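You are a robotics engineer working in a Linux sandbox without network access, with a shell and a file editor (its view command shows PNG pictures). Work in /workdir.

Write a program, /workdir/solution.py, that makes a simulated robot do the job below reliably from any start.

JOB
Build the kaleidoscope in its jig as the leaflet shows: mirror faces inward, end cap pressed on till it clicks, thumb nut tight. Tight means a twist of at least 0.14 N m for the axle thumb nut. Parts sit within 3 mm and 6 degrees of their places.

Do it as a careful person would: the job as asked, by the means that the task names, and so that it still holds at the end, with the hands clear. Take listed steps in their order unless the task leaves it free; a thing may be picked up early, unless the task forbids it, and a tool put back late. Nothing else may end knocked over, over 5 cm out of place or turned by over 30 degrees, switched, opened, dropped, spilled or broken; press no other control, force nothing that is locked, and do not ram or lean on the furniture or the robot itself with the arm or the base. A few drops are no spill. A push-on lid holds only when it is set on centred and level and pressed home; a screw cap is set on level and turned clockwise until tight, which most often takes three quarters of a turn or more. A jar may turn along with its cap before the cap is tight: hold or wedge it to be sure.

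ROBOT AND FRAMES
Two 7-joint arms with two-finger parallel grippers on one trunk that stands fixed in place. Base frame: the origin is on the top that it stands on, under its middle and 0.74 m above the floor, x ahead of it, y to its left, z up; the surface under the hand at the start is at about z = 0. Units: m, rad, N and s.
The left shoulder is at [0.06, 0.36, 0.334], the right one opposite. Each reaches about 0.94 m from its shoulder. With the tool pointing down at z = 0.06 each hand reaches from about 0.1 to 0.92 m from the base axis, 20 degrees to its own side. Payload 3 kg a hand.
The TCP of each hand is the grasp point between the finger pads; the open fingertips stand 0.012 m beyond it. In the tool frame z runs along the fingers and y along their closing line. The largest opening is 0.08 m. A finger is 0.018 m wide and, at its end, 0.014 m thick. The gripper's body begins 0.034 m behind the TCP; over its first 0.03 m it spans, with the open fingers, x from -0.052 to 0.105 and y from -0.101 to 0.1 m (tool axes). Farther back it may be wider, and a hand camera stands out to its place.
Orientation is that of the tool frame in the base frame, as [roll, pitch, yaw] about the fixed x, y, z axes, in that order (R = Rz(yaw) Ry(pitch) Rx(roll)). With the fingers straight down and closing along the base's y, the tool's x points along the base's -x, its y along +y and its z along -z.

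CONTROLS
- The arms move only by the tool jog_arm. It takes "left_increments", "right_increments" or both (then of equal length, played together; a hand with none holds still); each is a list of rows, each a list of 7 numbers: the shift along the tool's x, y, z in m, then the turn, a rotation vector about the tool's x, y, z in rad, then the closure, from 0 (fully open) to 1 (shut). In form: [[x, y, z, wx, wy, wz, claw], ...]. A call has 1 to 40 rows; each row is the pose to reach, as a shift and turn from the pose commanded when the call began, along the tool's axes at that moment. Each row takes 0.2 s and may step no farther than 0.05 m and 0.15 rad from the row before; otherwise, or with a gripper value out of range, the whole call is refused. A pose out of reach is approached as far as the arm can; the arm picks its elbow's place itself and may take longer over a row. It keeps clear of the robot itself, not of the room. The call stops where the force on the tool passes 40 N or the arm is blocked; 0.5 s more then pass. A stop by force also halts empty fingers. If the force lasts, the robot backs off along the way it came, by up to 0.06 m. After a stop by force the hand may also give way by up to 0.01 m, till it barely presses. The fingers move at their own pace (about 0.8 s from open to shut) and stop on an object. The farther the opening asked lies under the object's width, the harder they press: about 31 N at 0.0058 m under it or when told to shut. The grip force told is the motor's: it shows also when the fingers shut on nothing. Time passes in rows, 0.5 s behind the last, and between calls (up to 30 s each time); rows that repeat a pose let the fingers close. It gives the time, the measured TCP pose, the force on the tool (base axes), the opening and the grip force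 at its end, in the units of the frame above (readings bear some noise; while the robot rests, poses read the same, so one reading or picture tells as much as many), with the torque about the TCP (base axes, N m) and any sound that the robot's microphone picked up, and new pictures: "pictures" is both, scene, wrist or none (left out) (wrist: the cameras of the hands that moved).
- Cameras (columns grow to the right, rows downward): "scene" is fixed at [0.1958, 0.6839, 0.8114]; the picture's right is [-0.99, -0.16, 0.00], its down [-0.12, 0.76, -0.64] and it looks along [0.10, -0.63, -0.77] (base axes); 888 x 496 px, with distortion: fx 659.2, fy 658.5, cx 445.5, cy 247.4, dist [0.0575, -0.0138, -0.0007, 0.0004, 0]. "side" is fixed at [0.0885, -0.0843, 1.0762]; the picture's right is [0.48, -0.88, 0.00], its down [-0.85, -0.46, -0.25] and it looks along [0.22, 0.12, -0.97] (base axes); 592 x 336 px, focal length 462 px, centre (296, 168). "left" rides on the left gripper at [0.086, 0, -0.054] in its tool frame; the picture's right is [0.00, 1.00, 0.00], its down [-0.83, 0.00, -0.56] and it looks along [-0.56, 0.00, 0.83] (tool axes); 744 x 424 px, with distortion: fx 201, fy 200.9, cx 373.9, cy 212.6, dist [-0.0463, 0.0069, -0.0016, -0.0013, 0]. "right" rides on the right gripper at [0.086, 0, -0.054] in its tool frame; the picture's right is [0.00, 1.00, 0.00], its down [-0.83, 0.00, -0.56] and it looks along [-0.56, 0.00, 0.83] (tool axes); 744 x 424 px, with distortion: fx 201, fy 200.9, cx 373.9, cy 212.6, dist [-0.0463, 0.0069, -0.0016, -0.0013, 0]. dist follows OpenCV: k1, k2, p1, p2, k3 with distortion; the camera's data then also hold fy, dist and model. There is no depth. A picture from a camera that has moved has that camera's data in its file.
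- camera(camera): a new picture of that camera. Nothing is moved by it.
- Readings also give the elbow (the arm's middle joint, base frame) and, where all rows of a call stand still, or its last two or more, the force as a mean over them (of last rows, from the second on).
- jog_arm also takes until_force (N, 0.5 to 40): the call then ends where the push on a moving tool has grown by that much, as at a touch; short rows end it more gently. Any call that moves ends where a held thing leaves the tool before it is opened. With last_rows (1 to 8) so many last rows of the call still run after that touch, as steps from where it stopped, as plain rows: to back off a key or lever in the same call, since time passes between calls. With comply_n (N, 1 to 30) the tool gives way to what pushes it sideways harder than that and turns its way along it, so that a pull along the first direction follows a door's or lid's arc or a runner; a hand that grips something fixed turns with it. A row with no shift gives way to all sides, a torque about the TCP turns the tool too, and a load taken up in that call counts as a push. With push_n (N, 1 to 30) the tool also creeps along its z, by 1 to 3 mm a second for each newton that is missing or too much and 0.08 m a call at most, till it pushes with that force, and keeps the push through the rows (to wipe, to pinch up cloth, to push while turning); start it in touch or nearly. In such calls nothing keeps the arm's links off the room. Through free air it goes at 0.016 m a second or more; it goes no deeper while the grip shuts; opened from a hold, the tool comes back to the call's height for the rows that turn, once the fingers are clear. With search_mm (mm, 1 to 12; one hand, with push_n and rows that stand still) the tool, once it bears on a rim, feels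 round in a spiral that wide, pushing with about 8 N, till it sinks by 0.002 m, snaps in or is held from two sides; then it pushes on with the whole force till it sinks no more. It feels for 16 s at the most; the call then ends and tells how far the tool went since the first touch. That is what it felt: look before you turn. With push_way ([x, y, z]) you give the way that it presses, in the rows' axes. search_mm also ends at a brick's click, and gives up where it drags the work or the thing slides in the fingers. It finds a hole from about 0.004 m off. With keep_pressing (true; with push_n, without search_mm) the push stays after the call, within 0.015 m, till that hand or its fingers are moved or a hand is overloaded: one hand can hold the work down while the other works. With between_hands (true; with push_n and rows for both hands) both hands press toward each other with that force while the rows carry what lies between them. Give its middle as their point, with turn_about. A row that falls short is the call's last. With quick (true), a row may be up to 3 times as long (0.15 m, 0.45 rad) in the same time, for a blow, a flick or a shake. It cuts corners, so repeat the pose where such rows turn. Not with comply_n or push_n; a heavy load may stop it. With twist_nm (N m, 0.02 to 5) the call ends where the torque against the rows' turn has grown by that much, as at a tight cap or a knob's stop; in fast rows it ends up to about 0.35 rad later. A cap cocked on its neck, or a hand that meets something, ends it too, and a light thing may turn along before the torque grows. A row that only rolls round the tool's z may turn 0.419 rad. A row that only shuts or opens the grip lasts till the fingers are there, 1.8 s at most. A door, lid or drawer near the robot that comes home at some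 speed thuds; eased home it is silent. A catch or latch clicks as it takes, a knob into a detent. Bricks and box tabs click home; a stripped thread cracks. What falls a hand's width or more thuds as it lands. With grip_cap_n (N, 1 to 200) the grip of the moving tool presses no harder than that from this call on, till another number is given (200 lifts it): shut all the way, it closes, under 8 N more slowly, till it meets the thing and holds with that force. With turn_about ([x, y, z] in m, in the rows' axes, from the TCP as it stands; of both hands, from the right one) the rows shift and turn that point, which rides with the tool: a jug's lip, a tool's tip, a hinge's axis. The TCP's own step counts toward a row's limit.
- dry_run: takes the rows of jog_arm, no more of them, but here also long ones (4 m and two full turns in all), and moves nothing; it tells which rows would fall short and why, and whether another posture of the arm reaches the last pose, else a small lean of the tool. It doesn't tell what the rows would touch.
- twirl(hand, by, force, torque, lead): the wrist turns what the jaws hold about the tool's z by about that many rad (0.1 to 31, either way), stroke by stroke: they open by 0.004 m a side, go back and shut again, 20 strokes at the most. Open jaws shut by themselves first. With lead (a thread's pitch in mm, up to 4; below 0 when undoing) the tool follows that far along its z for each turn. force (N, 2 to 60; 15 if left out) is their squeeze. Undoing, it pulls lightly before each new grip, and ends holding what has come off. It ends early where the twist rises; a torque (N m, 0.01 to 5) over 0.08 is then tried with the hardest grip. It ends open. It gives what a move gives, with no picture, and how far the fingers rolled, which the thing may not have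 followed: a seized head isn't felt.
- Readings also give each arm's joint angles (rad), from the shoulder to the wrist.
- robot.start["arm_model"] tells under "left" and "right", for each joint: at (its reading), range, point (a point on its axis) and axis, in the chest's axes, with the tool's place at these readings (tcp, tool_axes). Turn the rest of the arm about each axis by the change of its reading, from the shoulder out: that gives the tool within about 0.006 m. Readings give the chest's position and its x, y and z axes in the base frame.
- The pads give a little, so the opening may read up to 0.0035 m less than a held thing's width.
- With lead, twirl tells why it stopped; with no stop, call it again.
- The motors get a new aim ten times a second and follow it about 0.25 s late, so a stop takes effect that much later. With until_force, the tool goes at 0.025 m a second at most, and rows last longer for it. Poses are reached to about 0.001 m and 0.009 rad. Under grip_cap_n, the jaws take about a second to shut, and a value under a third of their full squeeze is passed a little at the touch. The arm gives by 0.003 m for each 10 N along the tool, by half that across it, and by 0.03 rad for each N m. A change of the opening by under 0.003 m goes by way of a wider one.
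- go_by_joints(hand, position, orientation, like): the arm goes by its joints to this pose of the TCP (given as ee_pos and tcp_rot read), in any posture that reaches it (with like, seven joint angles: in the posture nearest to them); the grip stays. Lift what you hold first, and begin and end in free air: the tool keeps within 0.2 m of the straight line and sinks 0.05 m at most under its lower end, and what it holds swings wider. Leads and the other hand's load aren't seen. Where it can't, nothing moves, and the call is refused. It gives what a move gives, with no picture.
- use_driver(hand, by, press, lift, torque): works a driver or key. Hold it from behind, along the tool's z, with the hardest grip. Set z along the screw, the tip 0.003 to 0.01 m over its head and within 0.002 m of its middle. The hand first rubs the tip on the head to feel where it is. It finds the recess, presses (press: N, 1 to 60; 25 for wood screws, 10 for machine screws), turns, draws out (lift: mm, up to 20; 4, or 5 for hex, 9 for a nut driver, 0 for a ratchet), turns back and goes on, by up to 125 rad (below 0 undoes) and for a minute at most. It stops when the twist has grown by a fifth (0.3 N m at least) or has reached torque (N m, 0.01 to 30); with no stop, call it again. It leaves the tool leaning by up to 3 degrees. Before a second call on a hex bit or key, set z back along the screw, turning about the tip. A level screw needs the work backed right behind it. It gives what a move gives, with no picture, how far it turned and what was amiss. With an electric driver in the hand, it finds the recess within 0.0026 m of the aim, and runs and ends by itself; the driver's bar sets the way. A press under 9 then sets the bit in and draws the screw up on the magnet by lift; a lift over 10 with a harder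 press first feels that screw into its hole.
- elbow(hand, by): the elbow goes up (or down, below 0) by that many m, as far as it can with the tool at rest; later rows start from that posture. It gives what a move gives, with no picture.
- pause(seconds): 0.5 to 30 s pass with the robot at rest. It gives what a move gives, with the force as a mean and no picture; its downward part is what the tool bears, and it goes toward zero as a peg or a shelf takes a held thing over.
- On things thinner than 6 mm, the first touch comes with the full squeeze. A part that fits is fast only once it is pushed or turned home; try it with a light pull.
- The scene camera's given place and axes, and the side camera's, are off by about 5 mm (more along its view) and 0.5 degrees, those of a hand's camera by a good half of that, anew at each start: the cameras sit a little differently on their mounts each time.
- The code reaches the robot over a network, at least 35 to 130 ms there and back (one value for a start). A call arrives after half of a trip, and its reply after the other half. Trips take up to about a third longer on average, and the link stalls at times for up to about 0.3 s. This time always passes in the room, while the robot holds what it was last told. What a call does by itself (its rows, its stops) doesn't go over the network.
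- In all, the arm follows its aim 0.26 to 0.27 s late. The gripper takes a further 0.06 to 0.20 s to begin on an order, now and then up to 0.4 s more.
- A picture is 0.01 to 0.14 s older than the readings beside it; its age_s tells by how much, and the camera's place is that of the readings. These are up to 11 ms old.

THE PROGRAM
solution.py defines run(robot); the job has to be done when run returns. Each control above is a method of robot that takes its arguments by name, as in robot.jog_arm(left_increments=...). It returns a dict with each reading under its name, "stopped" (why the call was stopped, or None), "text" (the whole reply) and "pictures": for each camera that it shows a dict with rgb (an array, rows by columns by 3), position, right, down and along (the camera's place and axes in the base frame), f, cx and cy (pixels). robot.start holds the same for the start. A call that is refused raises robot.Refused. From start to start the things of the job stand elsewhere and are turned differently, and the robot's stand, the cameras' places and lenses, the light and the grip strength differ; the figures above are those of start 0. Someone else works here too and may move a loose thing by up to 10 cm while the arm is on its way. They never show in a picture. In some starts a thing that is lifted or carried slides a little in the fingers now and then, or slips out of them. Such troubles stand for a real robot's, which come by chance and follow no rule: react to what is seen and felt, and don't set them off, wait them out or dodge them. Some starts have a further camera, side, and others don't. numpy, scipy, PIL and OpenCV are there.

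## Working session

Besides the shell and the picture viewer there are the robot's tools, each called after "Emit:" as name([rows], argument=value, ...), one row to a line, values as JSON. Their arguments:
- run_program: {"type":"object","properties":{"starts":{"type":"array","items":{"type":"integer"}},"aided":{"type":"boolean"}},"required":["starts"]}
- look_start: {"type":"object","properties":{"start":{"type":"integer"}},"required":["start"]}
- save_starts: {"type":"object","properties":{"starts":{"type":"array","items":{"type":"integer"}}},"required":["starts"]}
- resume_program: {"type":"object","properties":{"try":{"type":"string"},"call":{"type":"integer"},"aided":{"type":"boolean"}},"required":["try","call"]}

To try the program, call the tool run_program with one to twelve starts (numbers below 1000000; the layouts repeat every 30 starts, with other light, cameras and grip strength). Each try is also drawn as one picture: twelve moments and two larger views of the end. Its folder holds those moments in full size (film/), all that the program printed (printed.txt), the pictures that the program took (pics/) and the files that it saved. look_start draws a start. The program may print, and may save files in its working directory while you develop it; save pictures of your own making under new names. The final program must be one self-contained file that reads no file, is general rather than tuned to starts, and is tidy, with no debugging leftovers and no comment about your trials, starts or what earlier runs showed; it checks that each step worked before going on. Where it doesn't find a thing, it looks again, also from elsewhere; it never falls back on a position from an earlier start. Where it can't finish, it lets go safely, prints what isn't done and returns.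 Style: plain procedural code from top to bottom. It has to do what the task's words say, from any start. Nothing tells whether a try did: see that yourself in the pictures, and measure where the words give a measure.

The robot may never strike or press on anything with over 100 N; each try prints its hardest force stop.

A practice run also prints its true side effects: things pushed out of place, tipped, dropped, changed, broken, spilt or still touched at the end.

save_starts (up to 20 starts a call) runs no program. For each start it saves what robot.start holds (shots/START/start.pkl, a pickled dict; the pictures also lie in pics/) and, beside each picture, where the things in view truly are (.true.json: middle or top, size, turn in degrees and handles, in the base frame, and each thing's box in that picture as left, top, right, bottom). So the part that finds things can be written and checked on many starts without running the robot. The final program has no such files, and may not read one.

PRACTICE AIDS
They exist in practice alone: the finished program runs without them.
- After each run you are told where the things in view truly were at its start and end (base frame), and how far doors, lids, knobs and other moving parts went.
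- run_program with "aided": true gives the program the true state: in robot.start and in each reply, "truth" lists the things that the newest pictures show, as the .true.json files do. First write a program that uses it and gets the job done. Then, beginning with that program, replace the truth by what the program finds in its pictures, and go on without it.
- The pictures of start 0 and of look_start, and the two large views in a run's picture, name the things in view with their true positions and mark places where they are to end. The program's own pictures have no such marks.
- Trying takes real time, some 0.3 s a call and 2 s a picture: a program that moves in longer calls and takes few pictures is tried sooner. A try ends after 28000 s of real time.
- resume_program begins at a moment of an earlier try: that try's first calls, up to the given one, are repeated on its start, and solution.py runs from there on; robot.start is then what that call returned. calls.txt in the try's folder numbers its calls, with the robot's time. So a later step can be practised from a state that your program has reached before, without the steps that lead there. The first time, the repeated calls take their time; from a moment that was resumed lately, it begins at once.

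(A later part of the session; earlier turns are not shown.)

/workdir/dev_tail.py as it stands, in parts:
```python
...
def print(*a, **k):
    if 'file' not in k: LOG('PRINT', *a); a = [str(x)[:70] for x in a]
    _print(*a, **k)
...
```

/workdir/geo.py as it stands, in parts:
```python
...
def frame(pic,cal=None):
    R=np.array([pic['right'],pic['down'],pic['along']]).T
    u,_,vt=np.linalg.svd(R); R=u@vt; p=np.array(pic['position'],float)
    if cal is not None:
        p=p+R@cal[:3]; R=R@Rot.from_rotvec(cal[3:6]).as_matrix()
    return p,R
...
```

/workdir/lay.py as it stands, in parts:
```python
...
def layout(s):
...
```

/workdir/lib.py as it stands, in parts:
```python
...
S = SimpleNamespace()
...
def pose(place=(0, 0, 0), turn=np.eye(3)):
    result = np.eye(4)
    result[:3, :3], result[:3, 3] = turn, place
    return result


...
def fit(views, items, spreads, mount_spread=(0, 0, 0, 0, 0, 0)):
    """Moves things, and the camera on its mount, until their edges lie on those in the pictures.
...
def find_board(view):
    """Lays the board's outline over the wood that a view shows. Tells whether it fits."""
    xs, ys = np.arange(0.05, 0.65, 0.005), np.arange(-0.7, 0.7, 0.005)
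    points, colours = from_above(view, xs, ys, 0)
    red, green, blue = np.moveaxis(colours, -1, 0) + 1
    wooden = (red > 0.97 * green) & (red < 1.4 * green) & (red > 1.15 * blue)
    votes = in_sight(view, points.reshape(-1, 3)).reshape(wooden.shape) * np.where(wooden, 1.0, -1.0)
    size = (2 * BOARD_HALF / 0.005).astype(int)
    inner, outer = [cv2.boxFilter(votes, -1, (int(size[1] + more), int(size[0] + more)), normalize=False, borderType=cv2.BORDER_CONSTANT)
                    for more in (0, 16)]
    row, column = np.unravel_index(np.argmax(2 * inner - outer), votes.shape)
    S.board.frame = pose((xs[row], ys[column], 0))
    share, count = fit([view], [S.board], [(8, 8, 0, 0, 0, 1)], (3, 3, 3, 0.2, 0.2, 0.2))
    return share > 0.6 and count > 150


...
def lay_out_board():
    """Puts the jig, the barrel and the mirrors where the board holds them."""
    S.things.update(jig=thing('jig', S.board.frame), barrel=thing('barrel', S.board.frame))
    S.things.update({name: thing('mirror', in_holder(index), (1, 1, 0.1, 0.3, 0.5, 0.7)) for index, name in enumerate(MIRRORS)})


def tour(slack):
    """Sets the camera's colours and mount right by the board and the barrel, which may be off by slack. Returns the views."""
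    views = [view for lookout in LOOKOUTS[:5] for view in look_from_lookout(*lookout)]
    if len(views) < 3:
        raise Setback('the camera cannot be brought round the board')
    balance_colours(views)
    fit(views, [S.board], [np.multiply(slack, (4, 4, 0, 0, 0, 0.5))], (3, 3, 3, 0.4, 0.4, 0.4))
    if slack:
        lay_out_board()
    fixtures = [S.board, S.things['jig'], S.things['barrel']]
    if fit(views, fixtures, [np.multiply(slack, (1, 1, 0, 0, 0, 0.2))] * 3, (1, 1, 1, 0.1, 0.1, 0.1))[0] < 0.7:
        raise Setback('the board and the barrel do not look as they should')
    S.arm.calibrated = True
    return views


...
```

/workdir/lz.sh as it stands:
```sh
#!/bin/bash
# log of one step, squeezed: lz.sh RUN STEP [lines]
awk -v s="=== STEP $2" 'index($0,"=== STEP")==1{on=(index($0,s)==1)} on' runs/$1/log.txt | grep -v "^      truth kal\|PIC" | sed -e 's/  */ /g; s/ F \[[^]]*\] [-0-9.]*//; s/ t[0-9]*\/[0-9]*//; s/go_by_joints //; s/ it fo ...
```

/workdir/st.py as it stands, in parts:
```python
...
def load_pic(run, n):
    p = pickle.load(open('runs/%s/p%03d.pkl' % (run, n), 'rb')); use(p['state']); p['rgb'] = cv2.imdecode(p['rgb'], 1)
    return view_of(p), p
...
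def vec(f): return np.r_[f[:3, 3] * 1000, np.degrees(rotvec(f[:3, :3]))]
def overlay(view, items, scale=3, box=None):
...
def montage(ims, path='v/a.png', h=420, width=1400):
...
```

View /workdir/v/a.png

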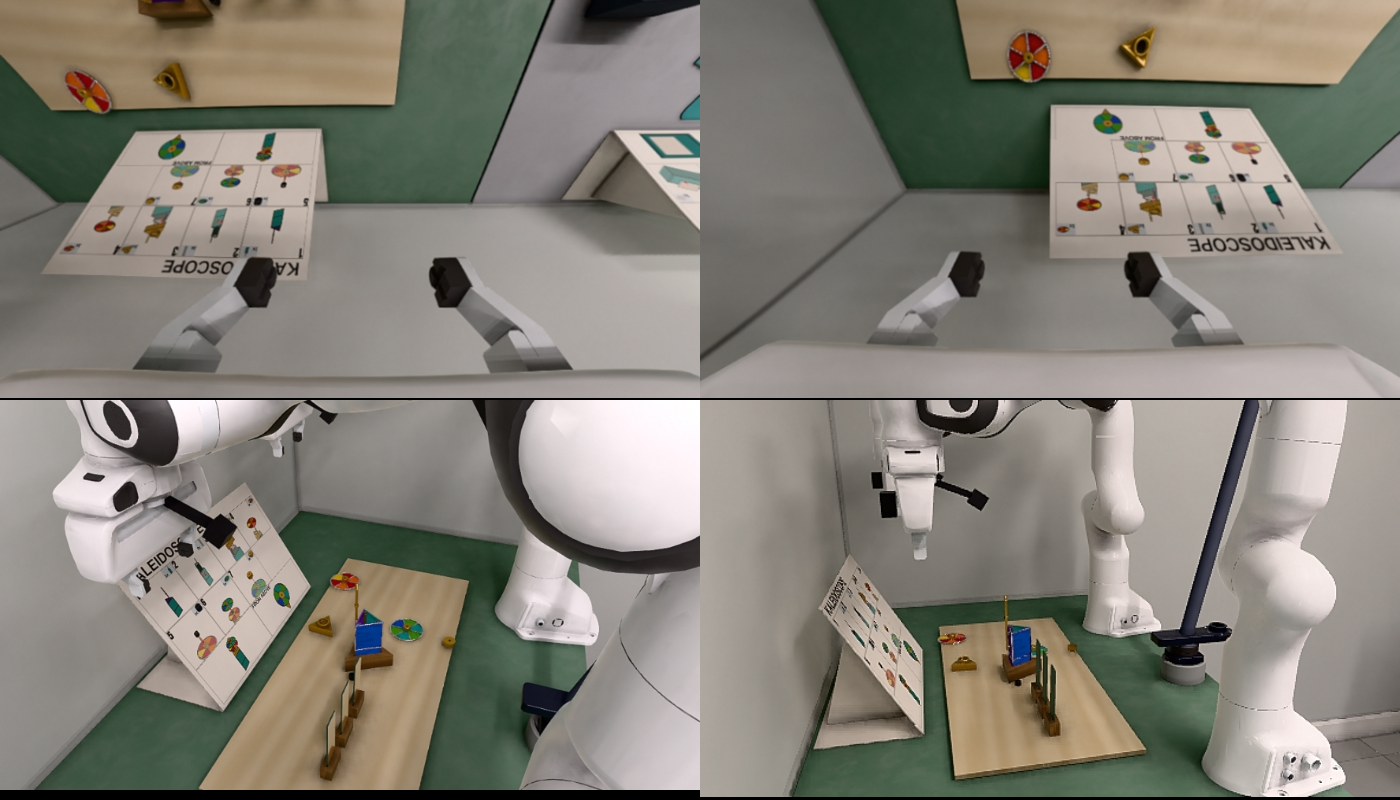

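```bash
cd /workdir && for f in $(grep -l "slipped" runs/0*/log.txt); do echo "## $f"; grep -n -B5 "PRINT.*slipped" $f | grep -v "truth\|PIC\|fit" | sed -e 's/  */ /g; s/ F \[[^]]*\] [-0-9.]*//' | cut -c1-210 | head -6; done 2>/dev/null | head -70
```

```text
## runs/032_start10/log.txt
162- 100 jog t138/310 [295.3 280.2 139.1] [ 0.78 0.76 0.46 1.53 -0.01 1.04 -1.99] w44.4 {'until_force': 4} 
163- 101 jog t140/315 [295.2 280.2 139. ] [ 0.78 0.76 0.46 1.53 -0.01 1.04 -1.99] w31.4 
164- 102 jog t142/321 [296.6 281.6 173.3] [ 0.77 0.72 0.48 1.51 0. 1.1 -1.98] w0.0 {'until_force': 10} STOP stopped in row 9 (right hand): the held thing left the tool
165:PRINT mirror 3: the part has slipped out of the fingers
## runs/032_start11/log.txt
361-> recover
362- 238 jog t412/759 [ 229.6 -250.8 30.1] [ 0.32 0.26 -0.08 2.87 -2.3 -0.03 -1.74] w15.3 
363- 239 jog t413/763 [ 229.9 -250.5 50.4] [ 0.87 0.19 -0.61 2.9 -2.2 -0.13 -1.83] w15.3 {'until_force': 12} 
364-> carry_to_seat green wheel 0.05050000000000002
365- 240 go_ t416/768 [ 230.1 -249.6 100.2] [ 1.89 0.13 -1.46 2.82 -2.73 -0.33 -1.11] w0.0 
366:PRINT green wheel: the part has slipped out of the fingers
## runs/032_start13/log.txt
303- 187 jog t275/567 [ 470.8 -452. 30. ] [-0.25 0.35 0.02 2.62 -0.06 0.16 -0.2 ] w27.8 {'until_force': 4} 
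304- 188 jog t277/571 [ 470.8 -452. 30. ] [-0.25 0.35 0.02 2.62 -0.06 0.16 -0.2 ] w15.4 
305- 189 jog t279/575 [ 470.1 -451. 57.9] [-0.26 0.26 0.03 2.64 -0.05 0.24 -0.21] w0.2 {'until_force': 10} STOP stopped in row 8 (right hand): the held thing left the tool
306:PRINT red wheel: the part has slipped out of the fingers
## runs/032_start6/log.txt
154- 104 jog t172/348 [ 428.5 -411.2 45.1] [-0.35 0.29 0.16 2.58 0.17 0.61 0.26] w38.3 {'until_force': 4} 
155- 105 jog t174/351 [ 428.5 -411.2 45.2] [-0.35 0.29 0.16 2.58 0.17 0.61 0.26] w25.3 
156- 106 jog t178/358 [ 427.8 -411.9 105.7] [-0.35 0.1 0.16 2.6 0.18 0.77 0.27] w25.3 {'until_force': 10} 
157-> carry_to_seat cap 0.09
158- 107 go_ t180/363 [ 444. -243. 195.2] [ 0.13 -0.14 0.19 2.6 -0.09 0.82 -0.65] w0.0 {'heard': 'thud'} 
159:PRINT cap: the part has slipped out of the fingers
## runs/037_start6/log.txt
163- 120 go_L t202/371 [ 194.7 -238.3 139.8] [ 1.2 0.41 0.14 2.09 0.01 0.51 -1.41] w15.4 
164- 121 go_L t203/373 [ 194.9 -237.5 189.8] [ 1.19 0.32 0.16 2.08 0.02 0.61 -1.41] w15.4 
165- 122 go_L t205/378 [471.3 82.9 322.2] [ 0.47 -0.13 0.01 2.26 0.41 1.06 -1.82] w15.4 
166- 123 go_L t206/380 [470.6 81.9 242.7] [ 0.48 -0.02 0.02 2.35 0.46 0.87 -1.9 ] w15.4 
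167- 124 go_L t208/383 [470.4 82.4 182.5] [ 0.48 0.09 0.04 2.38 0.53 0.73 -1.99] w0.0 {'heard': 'thud'} 
168:PRINT red wheel: the part has slipped out of the fingers
```

```bash
cd /workdir && cat x_drop.py | head -40; ls runs/036_start0/*.pkl | tail -9; python - <<'E'
from st import *
import glob
ims=[]
for r in (0,1,2,4):
    run='036_start%d'%r; n=len(glob.glob(f'runs/{run}/p*.pkl'))
    v,p=load_pic(run,n-3); 
    ims.append(np.clip(v.image,0,255).astype(np.uint8)[...,::-1].copy())
    print(run,n,[(t['name'],t['centre'],t['yaw'],t['tilt'],t['size']) for t in p['truth'] if 'mirror' in t['name']])
montage(ims,h=398)
E
```

```text
rng = np.random.default_rng(int(abs(robot_seed)) if 'robot_seed' in globals() else os.getpid())
def drop(name):
    pick(name)
    seats = S.things['barrel'].frame @ seats_of(name)
    works = seats @ inverse(S.grip)
    q = options_for(works, shifted(works, 0.125 * UP), np.zeros(1), np.inf)[0][2]
    way = [S.q] + route(q)
    path = np.concatenate([joint_way(a, b)[:-1] for a, b in zip(way, way[1:])])
    tools = chain(path)[0]; d = np.r_[0, np.cumsum(np.linalg.norm(np.diff(tools[:, :3, 3], axis=0), axis=1))]
    k = min(int(np.searchsorted(d, rng.uniform(-0.04, min(d[-1] - .03, 0.3)))), len(path) - 2)
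    if k: travel([w for w in way[1:] if np.abs(path[:k] - w).max(1).min() < 1e-6] + [path[k]])
    direction = unit((inverse(tools[k]) @ tools[k + 1])[:3, 3]) * (k > 0)
    LOG('DROP at', vec(S.tool)[:3], k, d[k])
    S.held = S.held_name = None; S.closure = 0.45
    play([[*(direction * 0.02 * i), 0, 0, 0] for i in (1, 2, 3)], None)
    stand(5)
    jog(shifted(S.aim, 0.05 * UP))
def looks(_):
    for lookout in LOOKOUTS[:5] + LOOKOUTS[7:9]: look_from_lookout(*lookout)
    S.robot.camera(camera='scene')
def attempt(name, step):
    LOG('=== STEP', name, 'after call', _n[0]); pickle.dump((state(), _n[0]), open('state_%s.pkl' % name.replace(' ', '_'), 'wb'))
    succeeds(name, step, name); succeeds(name, get_clear); return True
STEPS = [('survey', survey), *[(name, drop) for name in MIRRORS], ('looks', looks), ('end', lambda _: None)]
runs/036_start0/p018.pkl
runs/036_start0/p019.pkl
runs/036_start0/p020.pkl
runs/036_start0/state_end.pkl
runs/036_start0/state_looks.pkl
runs/036_start0/state_mirror_1.pkl
runs/036_start0/state_mirror_2.pkl
runs/036_start0/state_mirror_3.pkl
runs/036_start0/state_survey.pkl
036_start0 20 [('mirror strip', [0.327, -0.118, 0.013], -139.0, 90, [0.032, 0.002, 0.122]), ('mirror strip', [0.26, 0.182, 0.013], -156.0, 90, [0.032, 0.002, 0.122]), ('mirror strip', [0.25, 0.213, 0.016], -10.0, 90, [0.032, 0.002, 0.122])]
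036_start1 20 [('mirror strip', [0.345, 0.01, 0.013], -90.0, 90, [0.032, 0.002, 0.122]), ('mirror strip', [0.322, 0.078, 0.033], -100.0, 109, [0.032, 0.002, 0.122]), ('mirror strip', [0.274, 0.153, 0.013], 91.0, 90, [0.032, 0.002, 0.122])]
036_start2 20 [('mirror strip', [0.29, 0.093, 0.038], -92.0, 91, [0.032, 0.002, 0.122]), ('mirror strip', [0.331, 0.101, 0.042], -89.0, 91, [0.032, 0.002, 0.122]), ('mirror strip', [0.306, 0.24, 0.013], -174.0, 90, [0.032, 0.002, 0.122])]
036_start4 20 [('mirror strip', [0.401, 0.091, 0.027], 49.0, 77, [0.032, 0.002, 0.122]), ('mirror strip', [0.495, 0.154, 0.013], 79.0, 90, [0.032, 0.002, 0.122]), ('mirror strip', [0.296, 0.249, 0.013], -156.0, 90, [0.032, 0.002, 0.122])]
```

View /workdir/v/a.png

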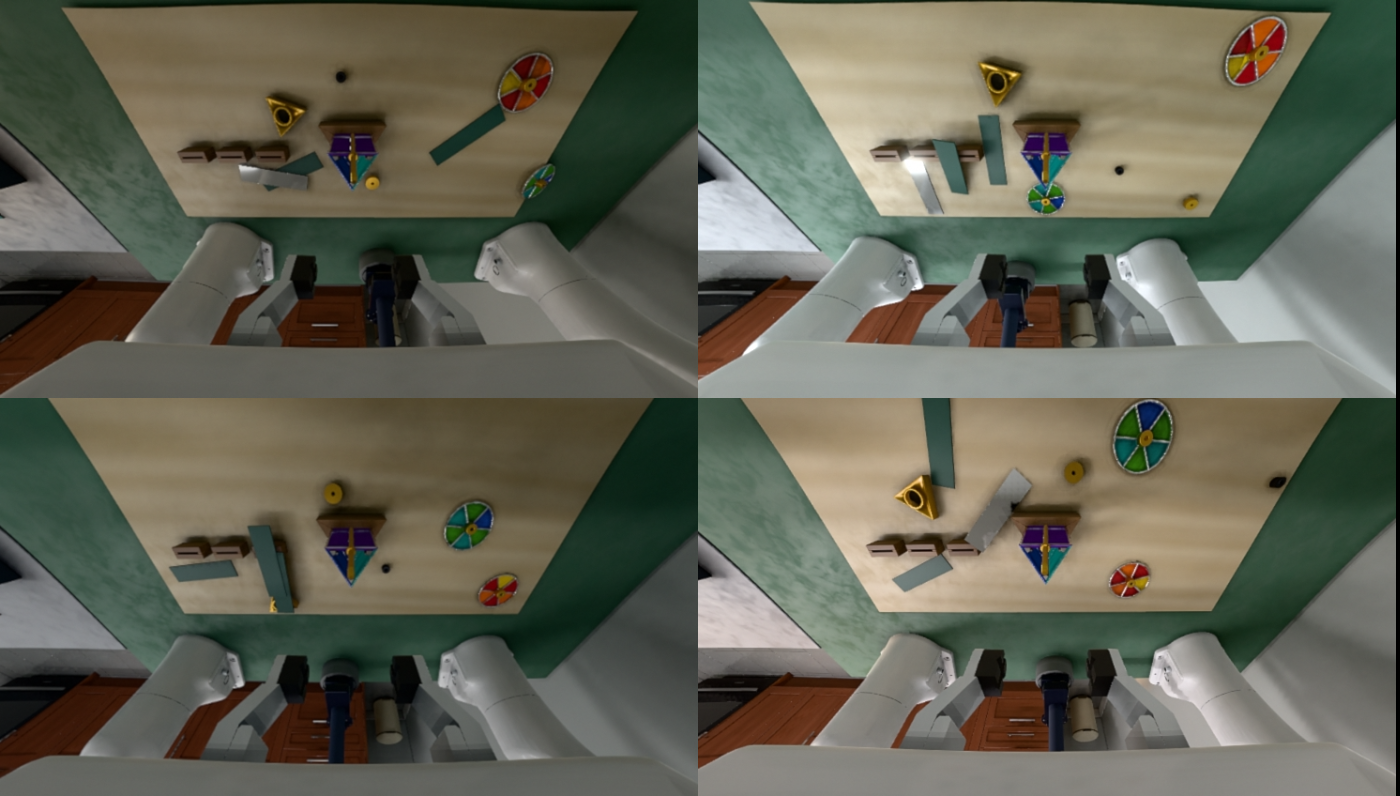

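```bash
cd /workdir && cat bench.py; ./lz.sh 037_start11 survey 30 170
```

```text
from st import *
import lib,glob,pickle,copy
WORD={'red wheel':'red','green wheel':'green','cap':'cap','nut':'nut','spacer':'spacer'}
def cases(name,mounts=pickle.load(open('mounts2.pkl','rb'))):
    out=[]
    for run in mounts:
        for n in range(1,len(glob.glob('runs/%s/p*.pkl'%run))+1):
            p=pickle.load(open('runs/%s/p%03d.pkl'%(run,n),'rb'))
            t=[t for t in p['truth'] or [] if WORD[name] in t['name']]
            if not t or t[0]['tilt']>1: continue
            t=t[0]; c=np.array(t['centre'])
            held=bool(p['state']['held']) and p['state']['held'].kind==name
            d=np.linalg.norm(c-p['position'])
            out.append((run,n,held,d,t))
    return out
def truth_frame(name,t):
    c=np.array(t['centre']); R=rot('z',t['yaw']+90)
    if name=='cap': c=c+R@[.0083,0,0]
    z=c[2]-PARTS[name].height/2
    if abs(z-.012)<.001: z=.012
    return pose((c[0],c[1],z),R)
MOUNTS=pickle.load(open('mounts2.pkl','rb'))
_cache={}
def setup(run,n,name,t):
    if (run,n) not in _cache:
        p=pickle.load(open('runs/%s/p%03d.pkl'%(run,n),'rb')); _cache[run,n]=p
        if n<=6: st=pickle.load(open('runs/%s/state_mirror_1.pkl'%run,'rb'))[0]; p['state'].update(board=st['board'],things=st['things'],balance=st['balance'])
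    p=dict(_cache[run,n]); use(p['state']); p['rgb']=cv2.imdecode(p['rgb'],1); view=view_of(p); S.arm.mount=MOUNTS[run][0]
    S.things=dict(S.things); S.things.pop(name,None)
    if S.held and S.held.kind==name: S.held=None
    return view,thing(name,truth_frame(name,t),(1,1,0,0,0,3*(name=='cap')))
def score(name,cs,size=2,verbose=False):
    rng=np.random.default_rng(0); rows=[]
    for run,n,held,d,t in cs:
        view,it=setup(run,n,name,t); f=it.frame
        it.frame=shifted(f,np.r_[rng.normal(size=2)*size*.7*MM,0])
        sh,c=fit([view],[it],[size*it.doubt])
        e=(it.frame-f)[:3,3]*1000; away=unit((f[:3,3]-eye_of(view))*(1,1,0))
        if c>=12: rows.append((sh,e@away,e@np.cross(UP,away),c))
        if verbose and c>=12 and (sh<.7 or np.linalg.norm(e)>1.3): print('  ',run,n,'%.2f'%d,np.array(rows[-1]))
    r=np.array(rows)
    return 'n%d share %.2f min5%% %.2f | along %.2f±%.2f across %.2f±%.2f max %.1f'%(len(r),r[:,0].mean(),np.percentile(r[:,0],5),r[:,1].mean(),r[:,1].std(),r[:,2].mean(),r[:,2].std(),np.abs(r[:,1:3]).max())
if __name__=='__main__':
    allc={name:cases(name) for name in PARTS}; pickle.dump(allc,open('cases.pkl','wb'))
    for name,cs in allc.items():
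        print(name,'near ',score(name,[c for c in cs if not c[2] and c[3]<.19 and c[4]['centre'][2]<.05]))
        print(name,'far  ',score(name,[c for c in cs if not c[2] and c[1]<=6 and c[3]<.42]))
        print(name,'held ',score(name,[c for c in cs if c[2]]))
=== STEP survey after call 0
> park
 1 go_L [459.3 527.9 360.2] [-0.45 -0.37 0.05 2.38 0.02 1.13 -0.42] w80.0 
 2 go_L [281.4 745.7 405.6] [-1.01 -0.35 -0.03 2.25 -0.01 1.25 -1.04] w80.0 
 3 go_R [390.6 -49.7 377.8] [ 0.13 -0.02 0.47 1.95 0.33 1.71 0.55] w80.2 
 fit board 0.88 432 moved [-1.15 -0.49 0. 0. 0. 0.07] at [318.85 79.51 0. ] mount [ 6.94 1.13 -1.36 0.33 0.12 -0.09]
 6 go_R [ 339.7 -105. 247.5] [ 0.64 -0.04 0.16 2.31 -0.13 1.45 -0.19] w80.2 
 9 go_R [322.1 124.2 216.6] [ 1.05 0.47 0.12 1.69 -0.27 1.55 -0.3 ] w80.2 
 12 go_R [306.3 48.4 284.5] [ 0.87 -0.08 0.19 2.27 -0.12 1.1 -1.29] w80.2 
 13 go_R [316.6 -80.3 280. ] [ 0.45 -0.62 0.5 2.84 0.02 0.64 -2.25] w80.2 
 16 go_R [293.8 213.5 280.4] [ 1.12 0.15 0.13 2.1 -0.71 0.67 -1.73] w80.2 
 19 go_R [319. 79.8 265.6] [ 0.95 -0.03 0.09 2.29 0.01 0.88 -2.11] w80.2 
 fit board 0.62 1978 moved [-0.13 10.49 0. 0. 0. 0.01] at [318.7 90.01 0. ] mount [ 0.78 4.5 -2.42 0.47 -0.06 -0.11]
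 fit board 0.56 2607 moved [0.43 1.81 0. 0. 0. 0.03] at [319.13 91.82 0. ] mount [-0.72 4.3 -2.26 0.51 0.06 -0.1 ]
PRINT survey: the board and the barrel do not look as they should
> get_clear
 22 jogR [318.8 80. 266.1] [ 0.95 -0.03 0.09 2.29 0. 0.88 -2.11] w80.2 
```

```bash
cd /workdir && python - <<'E'
from st import *
ims=[]
for n in (1,2,3,5):
    v,p=load_pic('037_start11',n)
    S.board.frame=pose((.32,.07,0)); S.arm.mount=np.eye(4)
    ims.append(overlay(v,[S.board],scale=2,box=(0,0,744,424)))
montage(ims,h=398)
E
```

```text
(no output)
```

View /workdir/v/a.png

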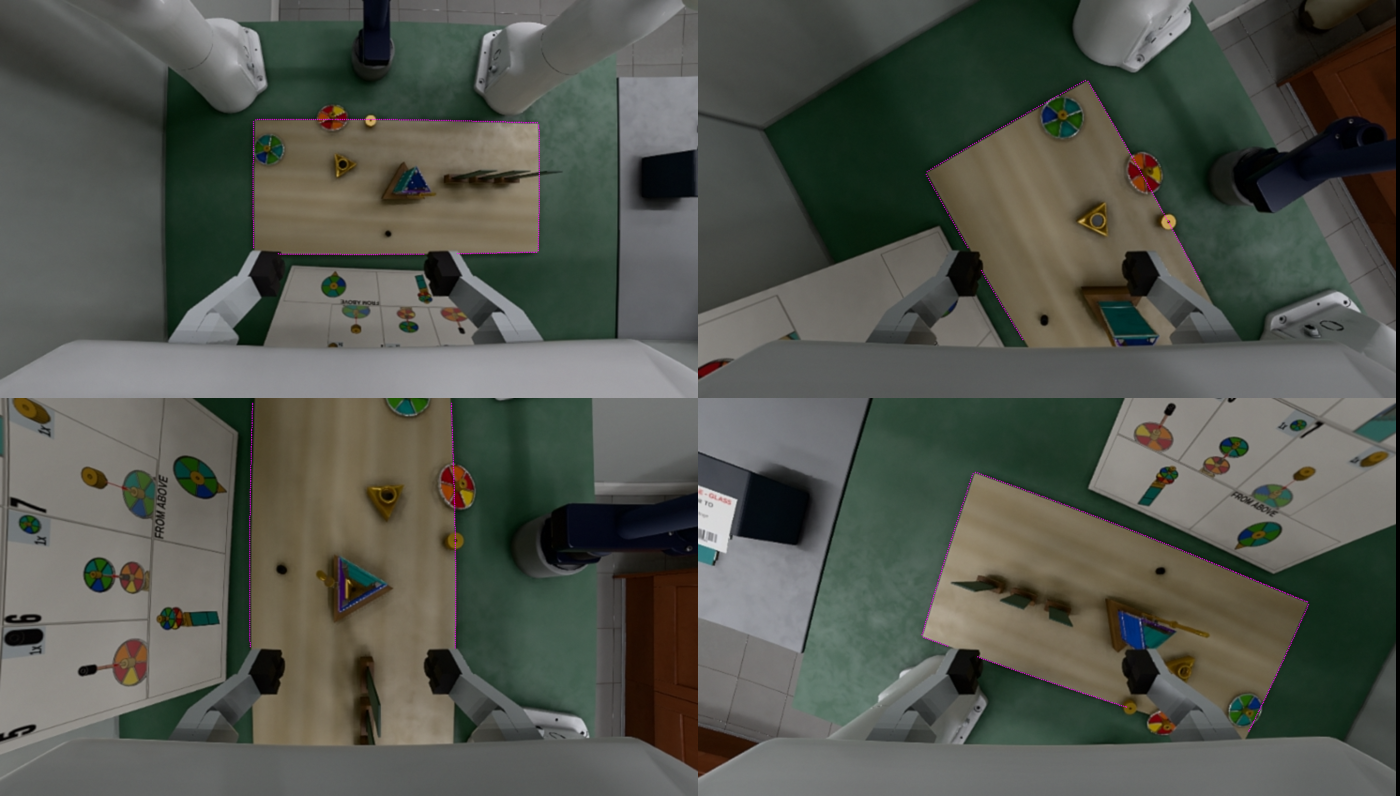

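```bash
cd /workdir && python - <<'E'
p='src/f_find.py'; s=open(p).read()
s=s.replace('''    share, count = fit([view], [S.board], [(8, 8, 0, 0, 0, 1)], (3, 3, 3, 0.2, 0.2, 0.2))
    return share > 0.6 and count > 150
''','''    fit([view], [S.board], [(10, 10, 0, 0, 0, 1)])
    mount = S.arm.mount
    share, count = fit([view], [S.board], [(2, 2, 0, 0, 0, 0.3)], (2, 2, 2, 0.2, 0.2, 0.2))
    S.arm.mount = mount
    return share > 0.6 and count > 150
''')
open(p,'w').write(s)
p='src/g_look.py'; s=open(p).read()
s=s.replace('''    fit(views, [S.board], [np.multiply(slack, (4, 4, 0, 0, 0, 0.5))], (3, 3, 3, 0.4, 0.4, 0.4))
    if slack:
        lay_out_board()
''','''    if slack:
        fit(views, [S.board], [(8, 8, 0, 0, 0, 0.5)])
    fit(views, [S.board], [np.multiply(slack, (1.5, 1.5, 0, 0, 0, 0.2))], (2, 2, 2, 0.3, 0.3, 0.3))
    if slack:
        lay_out_board()
''')
open(p,'w').write(s)
E
./build.sh; cat > b2.py <<'E'
from st import *
import lib,glob,sys
from lay import layout
runs=sorted(glob.glob('runs/03[2567]_start*'))[int(sys.argv[1])::2]
for r in runs:
    r=r[5:]; s=int(r.split('start')[1]); B=layout(s)[0]
    try: V=[load_pic(r,n)[0] for n in range(6,0,-1)][::-1]
    except Exception as e: print(r,e); continue
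    S.arm.mount=np.eye(4); S.arm.balance=np.ones(3); S.things={}; S.held=None
    ok=find_board(V[0]); e0=(S.board.frame[:2,3]-B[:2])*1000; lay_out_board()
    it=iter(V[1:]); lib.look_from_lookout=lambda *a:[next(it)]
    log=[]; f0=lib.fit
    def f(*a): x=f0(*a); log.append(round(x[0],2)); return x
    lib.fit=f
    try: tour(1)
    except Setback as e: print(e)
    lib.fit=f0
    print(r,ok,e0,np.array(log),(S.things['barrel'].frame[:2,3]-B[:2])*1000,vec(S.arm.mount),flush=True)
E
(python b2.py 0 > /tmp/a.txt & python b2.py 1 > /tmp/b.txt; wait); cat /tmp/a.txt /tmp/b.txt
```

```text
032_start1 True [-0.53 -2.34] [0.46 1.   0.93] [-0.22  0.23] [ 1.48 -0.44 -4.59  0.25  0.25 -0.31]
032_start11 True [ 0.81 -0.95] [0.83 0.94 0.88] [0.24 0.31] [-2.33  1.88 -2.56  0.32  0.1  -0.08]
032_start13 True [-0.76  0.29] [0.9  0.98 0.91] [-0.27  0.04] [ 0.69 -0.68  2.62 -0.14 -0.02  0.07]
032_start3 True [-1.41  0.03] [0.72 1.   0.94] [0.12 0.24] [-0.8   0.37 -1.51 -0.31  0.13  0.09]
032_start5 True [-0.88  4.77] [0.41 0.94 0.89] [0.13 0.46] [-3.32  0.34 -4.12 -0.13 -0.19  0.37]
032_start7 True [-2.73  1.74] [0.81 0.98 0.92] [0.16 0.89] [-1.71  2.35  1.48  0.18  0.34  0.18]
035_start15 True [-5.35  0.97] [0.66 1.   0.93] [-0.18  0.31] [-0.85  1.92  2.02 -0.26  0.27 -0.1 ]
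036_start1 True [-0.61 -3.51] [0.47 1.   0.94] [0.  0.1] [ 1.45 -0.48 -4.65  0.24  0.26 -0.28]
036_start13 True [-0.71  0.25] [0.91 0.98 0.93] [-0.02  0.4 ] [ 0.83 -0.75  2.3  -0.12 -0.07  0.16]
036_start4 True [-5.15 -2.51] [0.76 1.   0.94] [-0.11  0.  ] [ 1.44  2.03  1.56 -0.33  0.14  0.05]
036_start8 True [-4.95 -2.1 ] [0.87 0.97 0.91] [-0.19  0.69] [ 2.92  1.28 -0.22 -0.21 -0.07 -0.02]
037_start12 True [-0.25 -1.05] [0.57 0.99 0.94] [-0.01  0.62] [ 1.98  0.94 -8.86 -0.34  0.36  0.  ]
037_start18 True [-0.5  -0.85] [0.69 0.91 0.86] [0.35 0.19] [ 0.42 -0.89  3.75 -0.09  0.24 -0.28]
037_start3 True [-0.93  0.11] [0.73 1.   0.94] [0.09 0.08] [-0.47  0.56 -1.3  -0.26  0.07  0.19]
037_start6 True [-0.44 -0.21] [0.64 0.95 0.9 ] [-0.09  0.29] [ 1.64 -1.87 -3.11 -0.1   0.15  0.34]
032_start10 True [-1.16  0.05] [0.65 1.   0.92] [0.33 0.37] [-1.88  0.69 -1.43 -0.24  0.13  0.17]
032_start12 True [-3.93 -1.95] [0.58 0.99 0.93] [0.01 0.52] [ 1.85  1.   -8.79 -0.33  0.35 -0.07]
032_start2 True [-0.55 -0.6 ] [0.9  1.   0.92] [0.21 0.19] [ 0.75 -0.69  2.7  -0.16 -0.03 -0.07]
032_start4 True [-5.66 -2.38] [0.73 1.   0.93] [-0.02  0.2 ] [ 1.24  1.84  1.44 -0.35  0.15  0.  ]
032_start6 True [ 2.56 -2.34] [0.59 0.95 0.89] [-0.04  0.16] [ 1.63 -1.78 -3.2  -0.06  0.16  0.31]
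032_start9 True [-0.99 -0.73] [0.61 0.93 0.88] [0.61 0.36] [-2.46  1.81 -1.41 -0.12  0.28  0.08]
036_start0 True [ 0.05 -1.82] [0.62 0.97 0.93] [0.08 0.2 ] [-2.32 -2.   -6.62  0.02  0.15 -0.07]
036_start10 True [-0.91 -0.79] [0.67 1.   0.94] [0.25 0.39] [-1.87  0.59 -1.62 -0.26  0.12  0.16]
036_start2 True [-1.56 -0.6 ] [0.92 1.   0.95] [0.28 0.15] [ 0.72 -0.74  2.39 -0.2  -0.04 -0.08]
036_start7 True [-0.59 -0.2 ] [0.84 0.98 0.93] [-0.01  0.65] [-1.72  2.44  1.59  0.22  0.34  0.2 ]
037_start11 True [ 0.41 -0.91] [0.86 0.95 0.89] [0.07 0.31] [-2.22  1.93 -2.26  0.33  0.12 -0.07]
037_start15 True [-5.14  1.14] [0.68 1.   0.93] [-0.07  0.24] [-0.87  1.85  2.01 -0.27  0.26 -0.08]
037_start20 True [-0.72  0.72] [0.93 0.98 0.92] [-0.24  0.53] [-0.27  1.82 -1.94  0.22  0.06  0.14]
037_start5 True [0.04 4.1 ] [0.41 0.94 0.9 ] [0.35 0.48] [-3.31  0.24 -4.31 -0.14 -0.22  0.31]
037_start9 True [-3.95  0.1 ] [0.7  0.95 0.9 ] [0.19 0.38] [-2.12  2.09 -0.82 -0.05  0.24  0.23]
```

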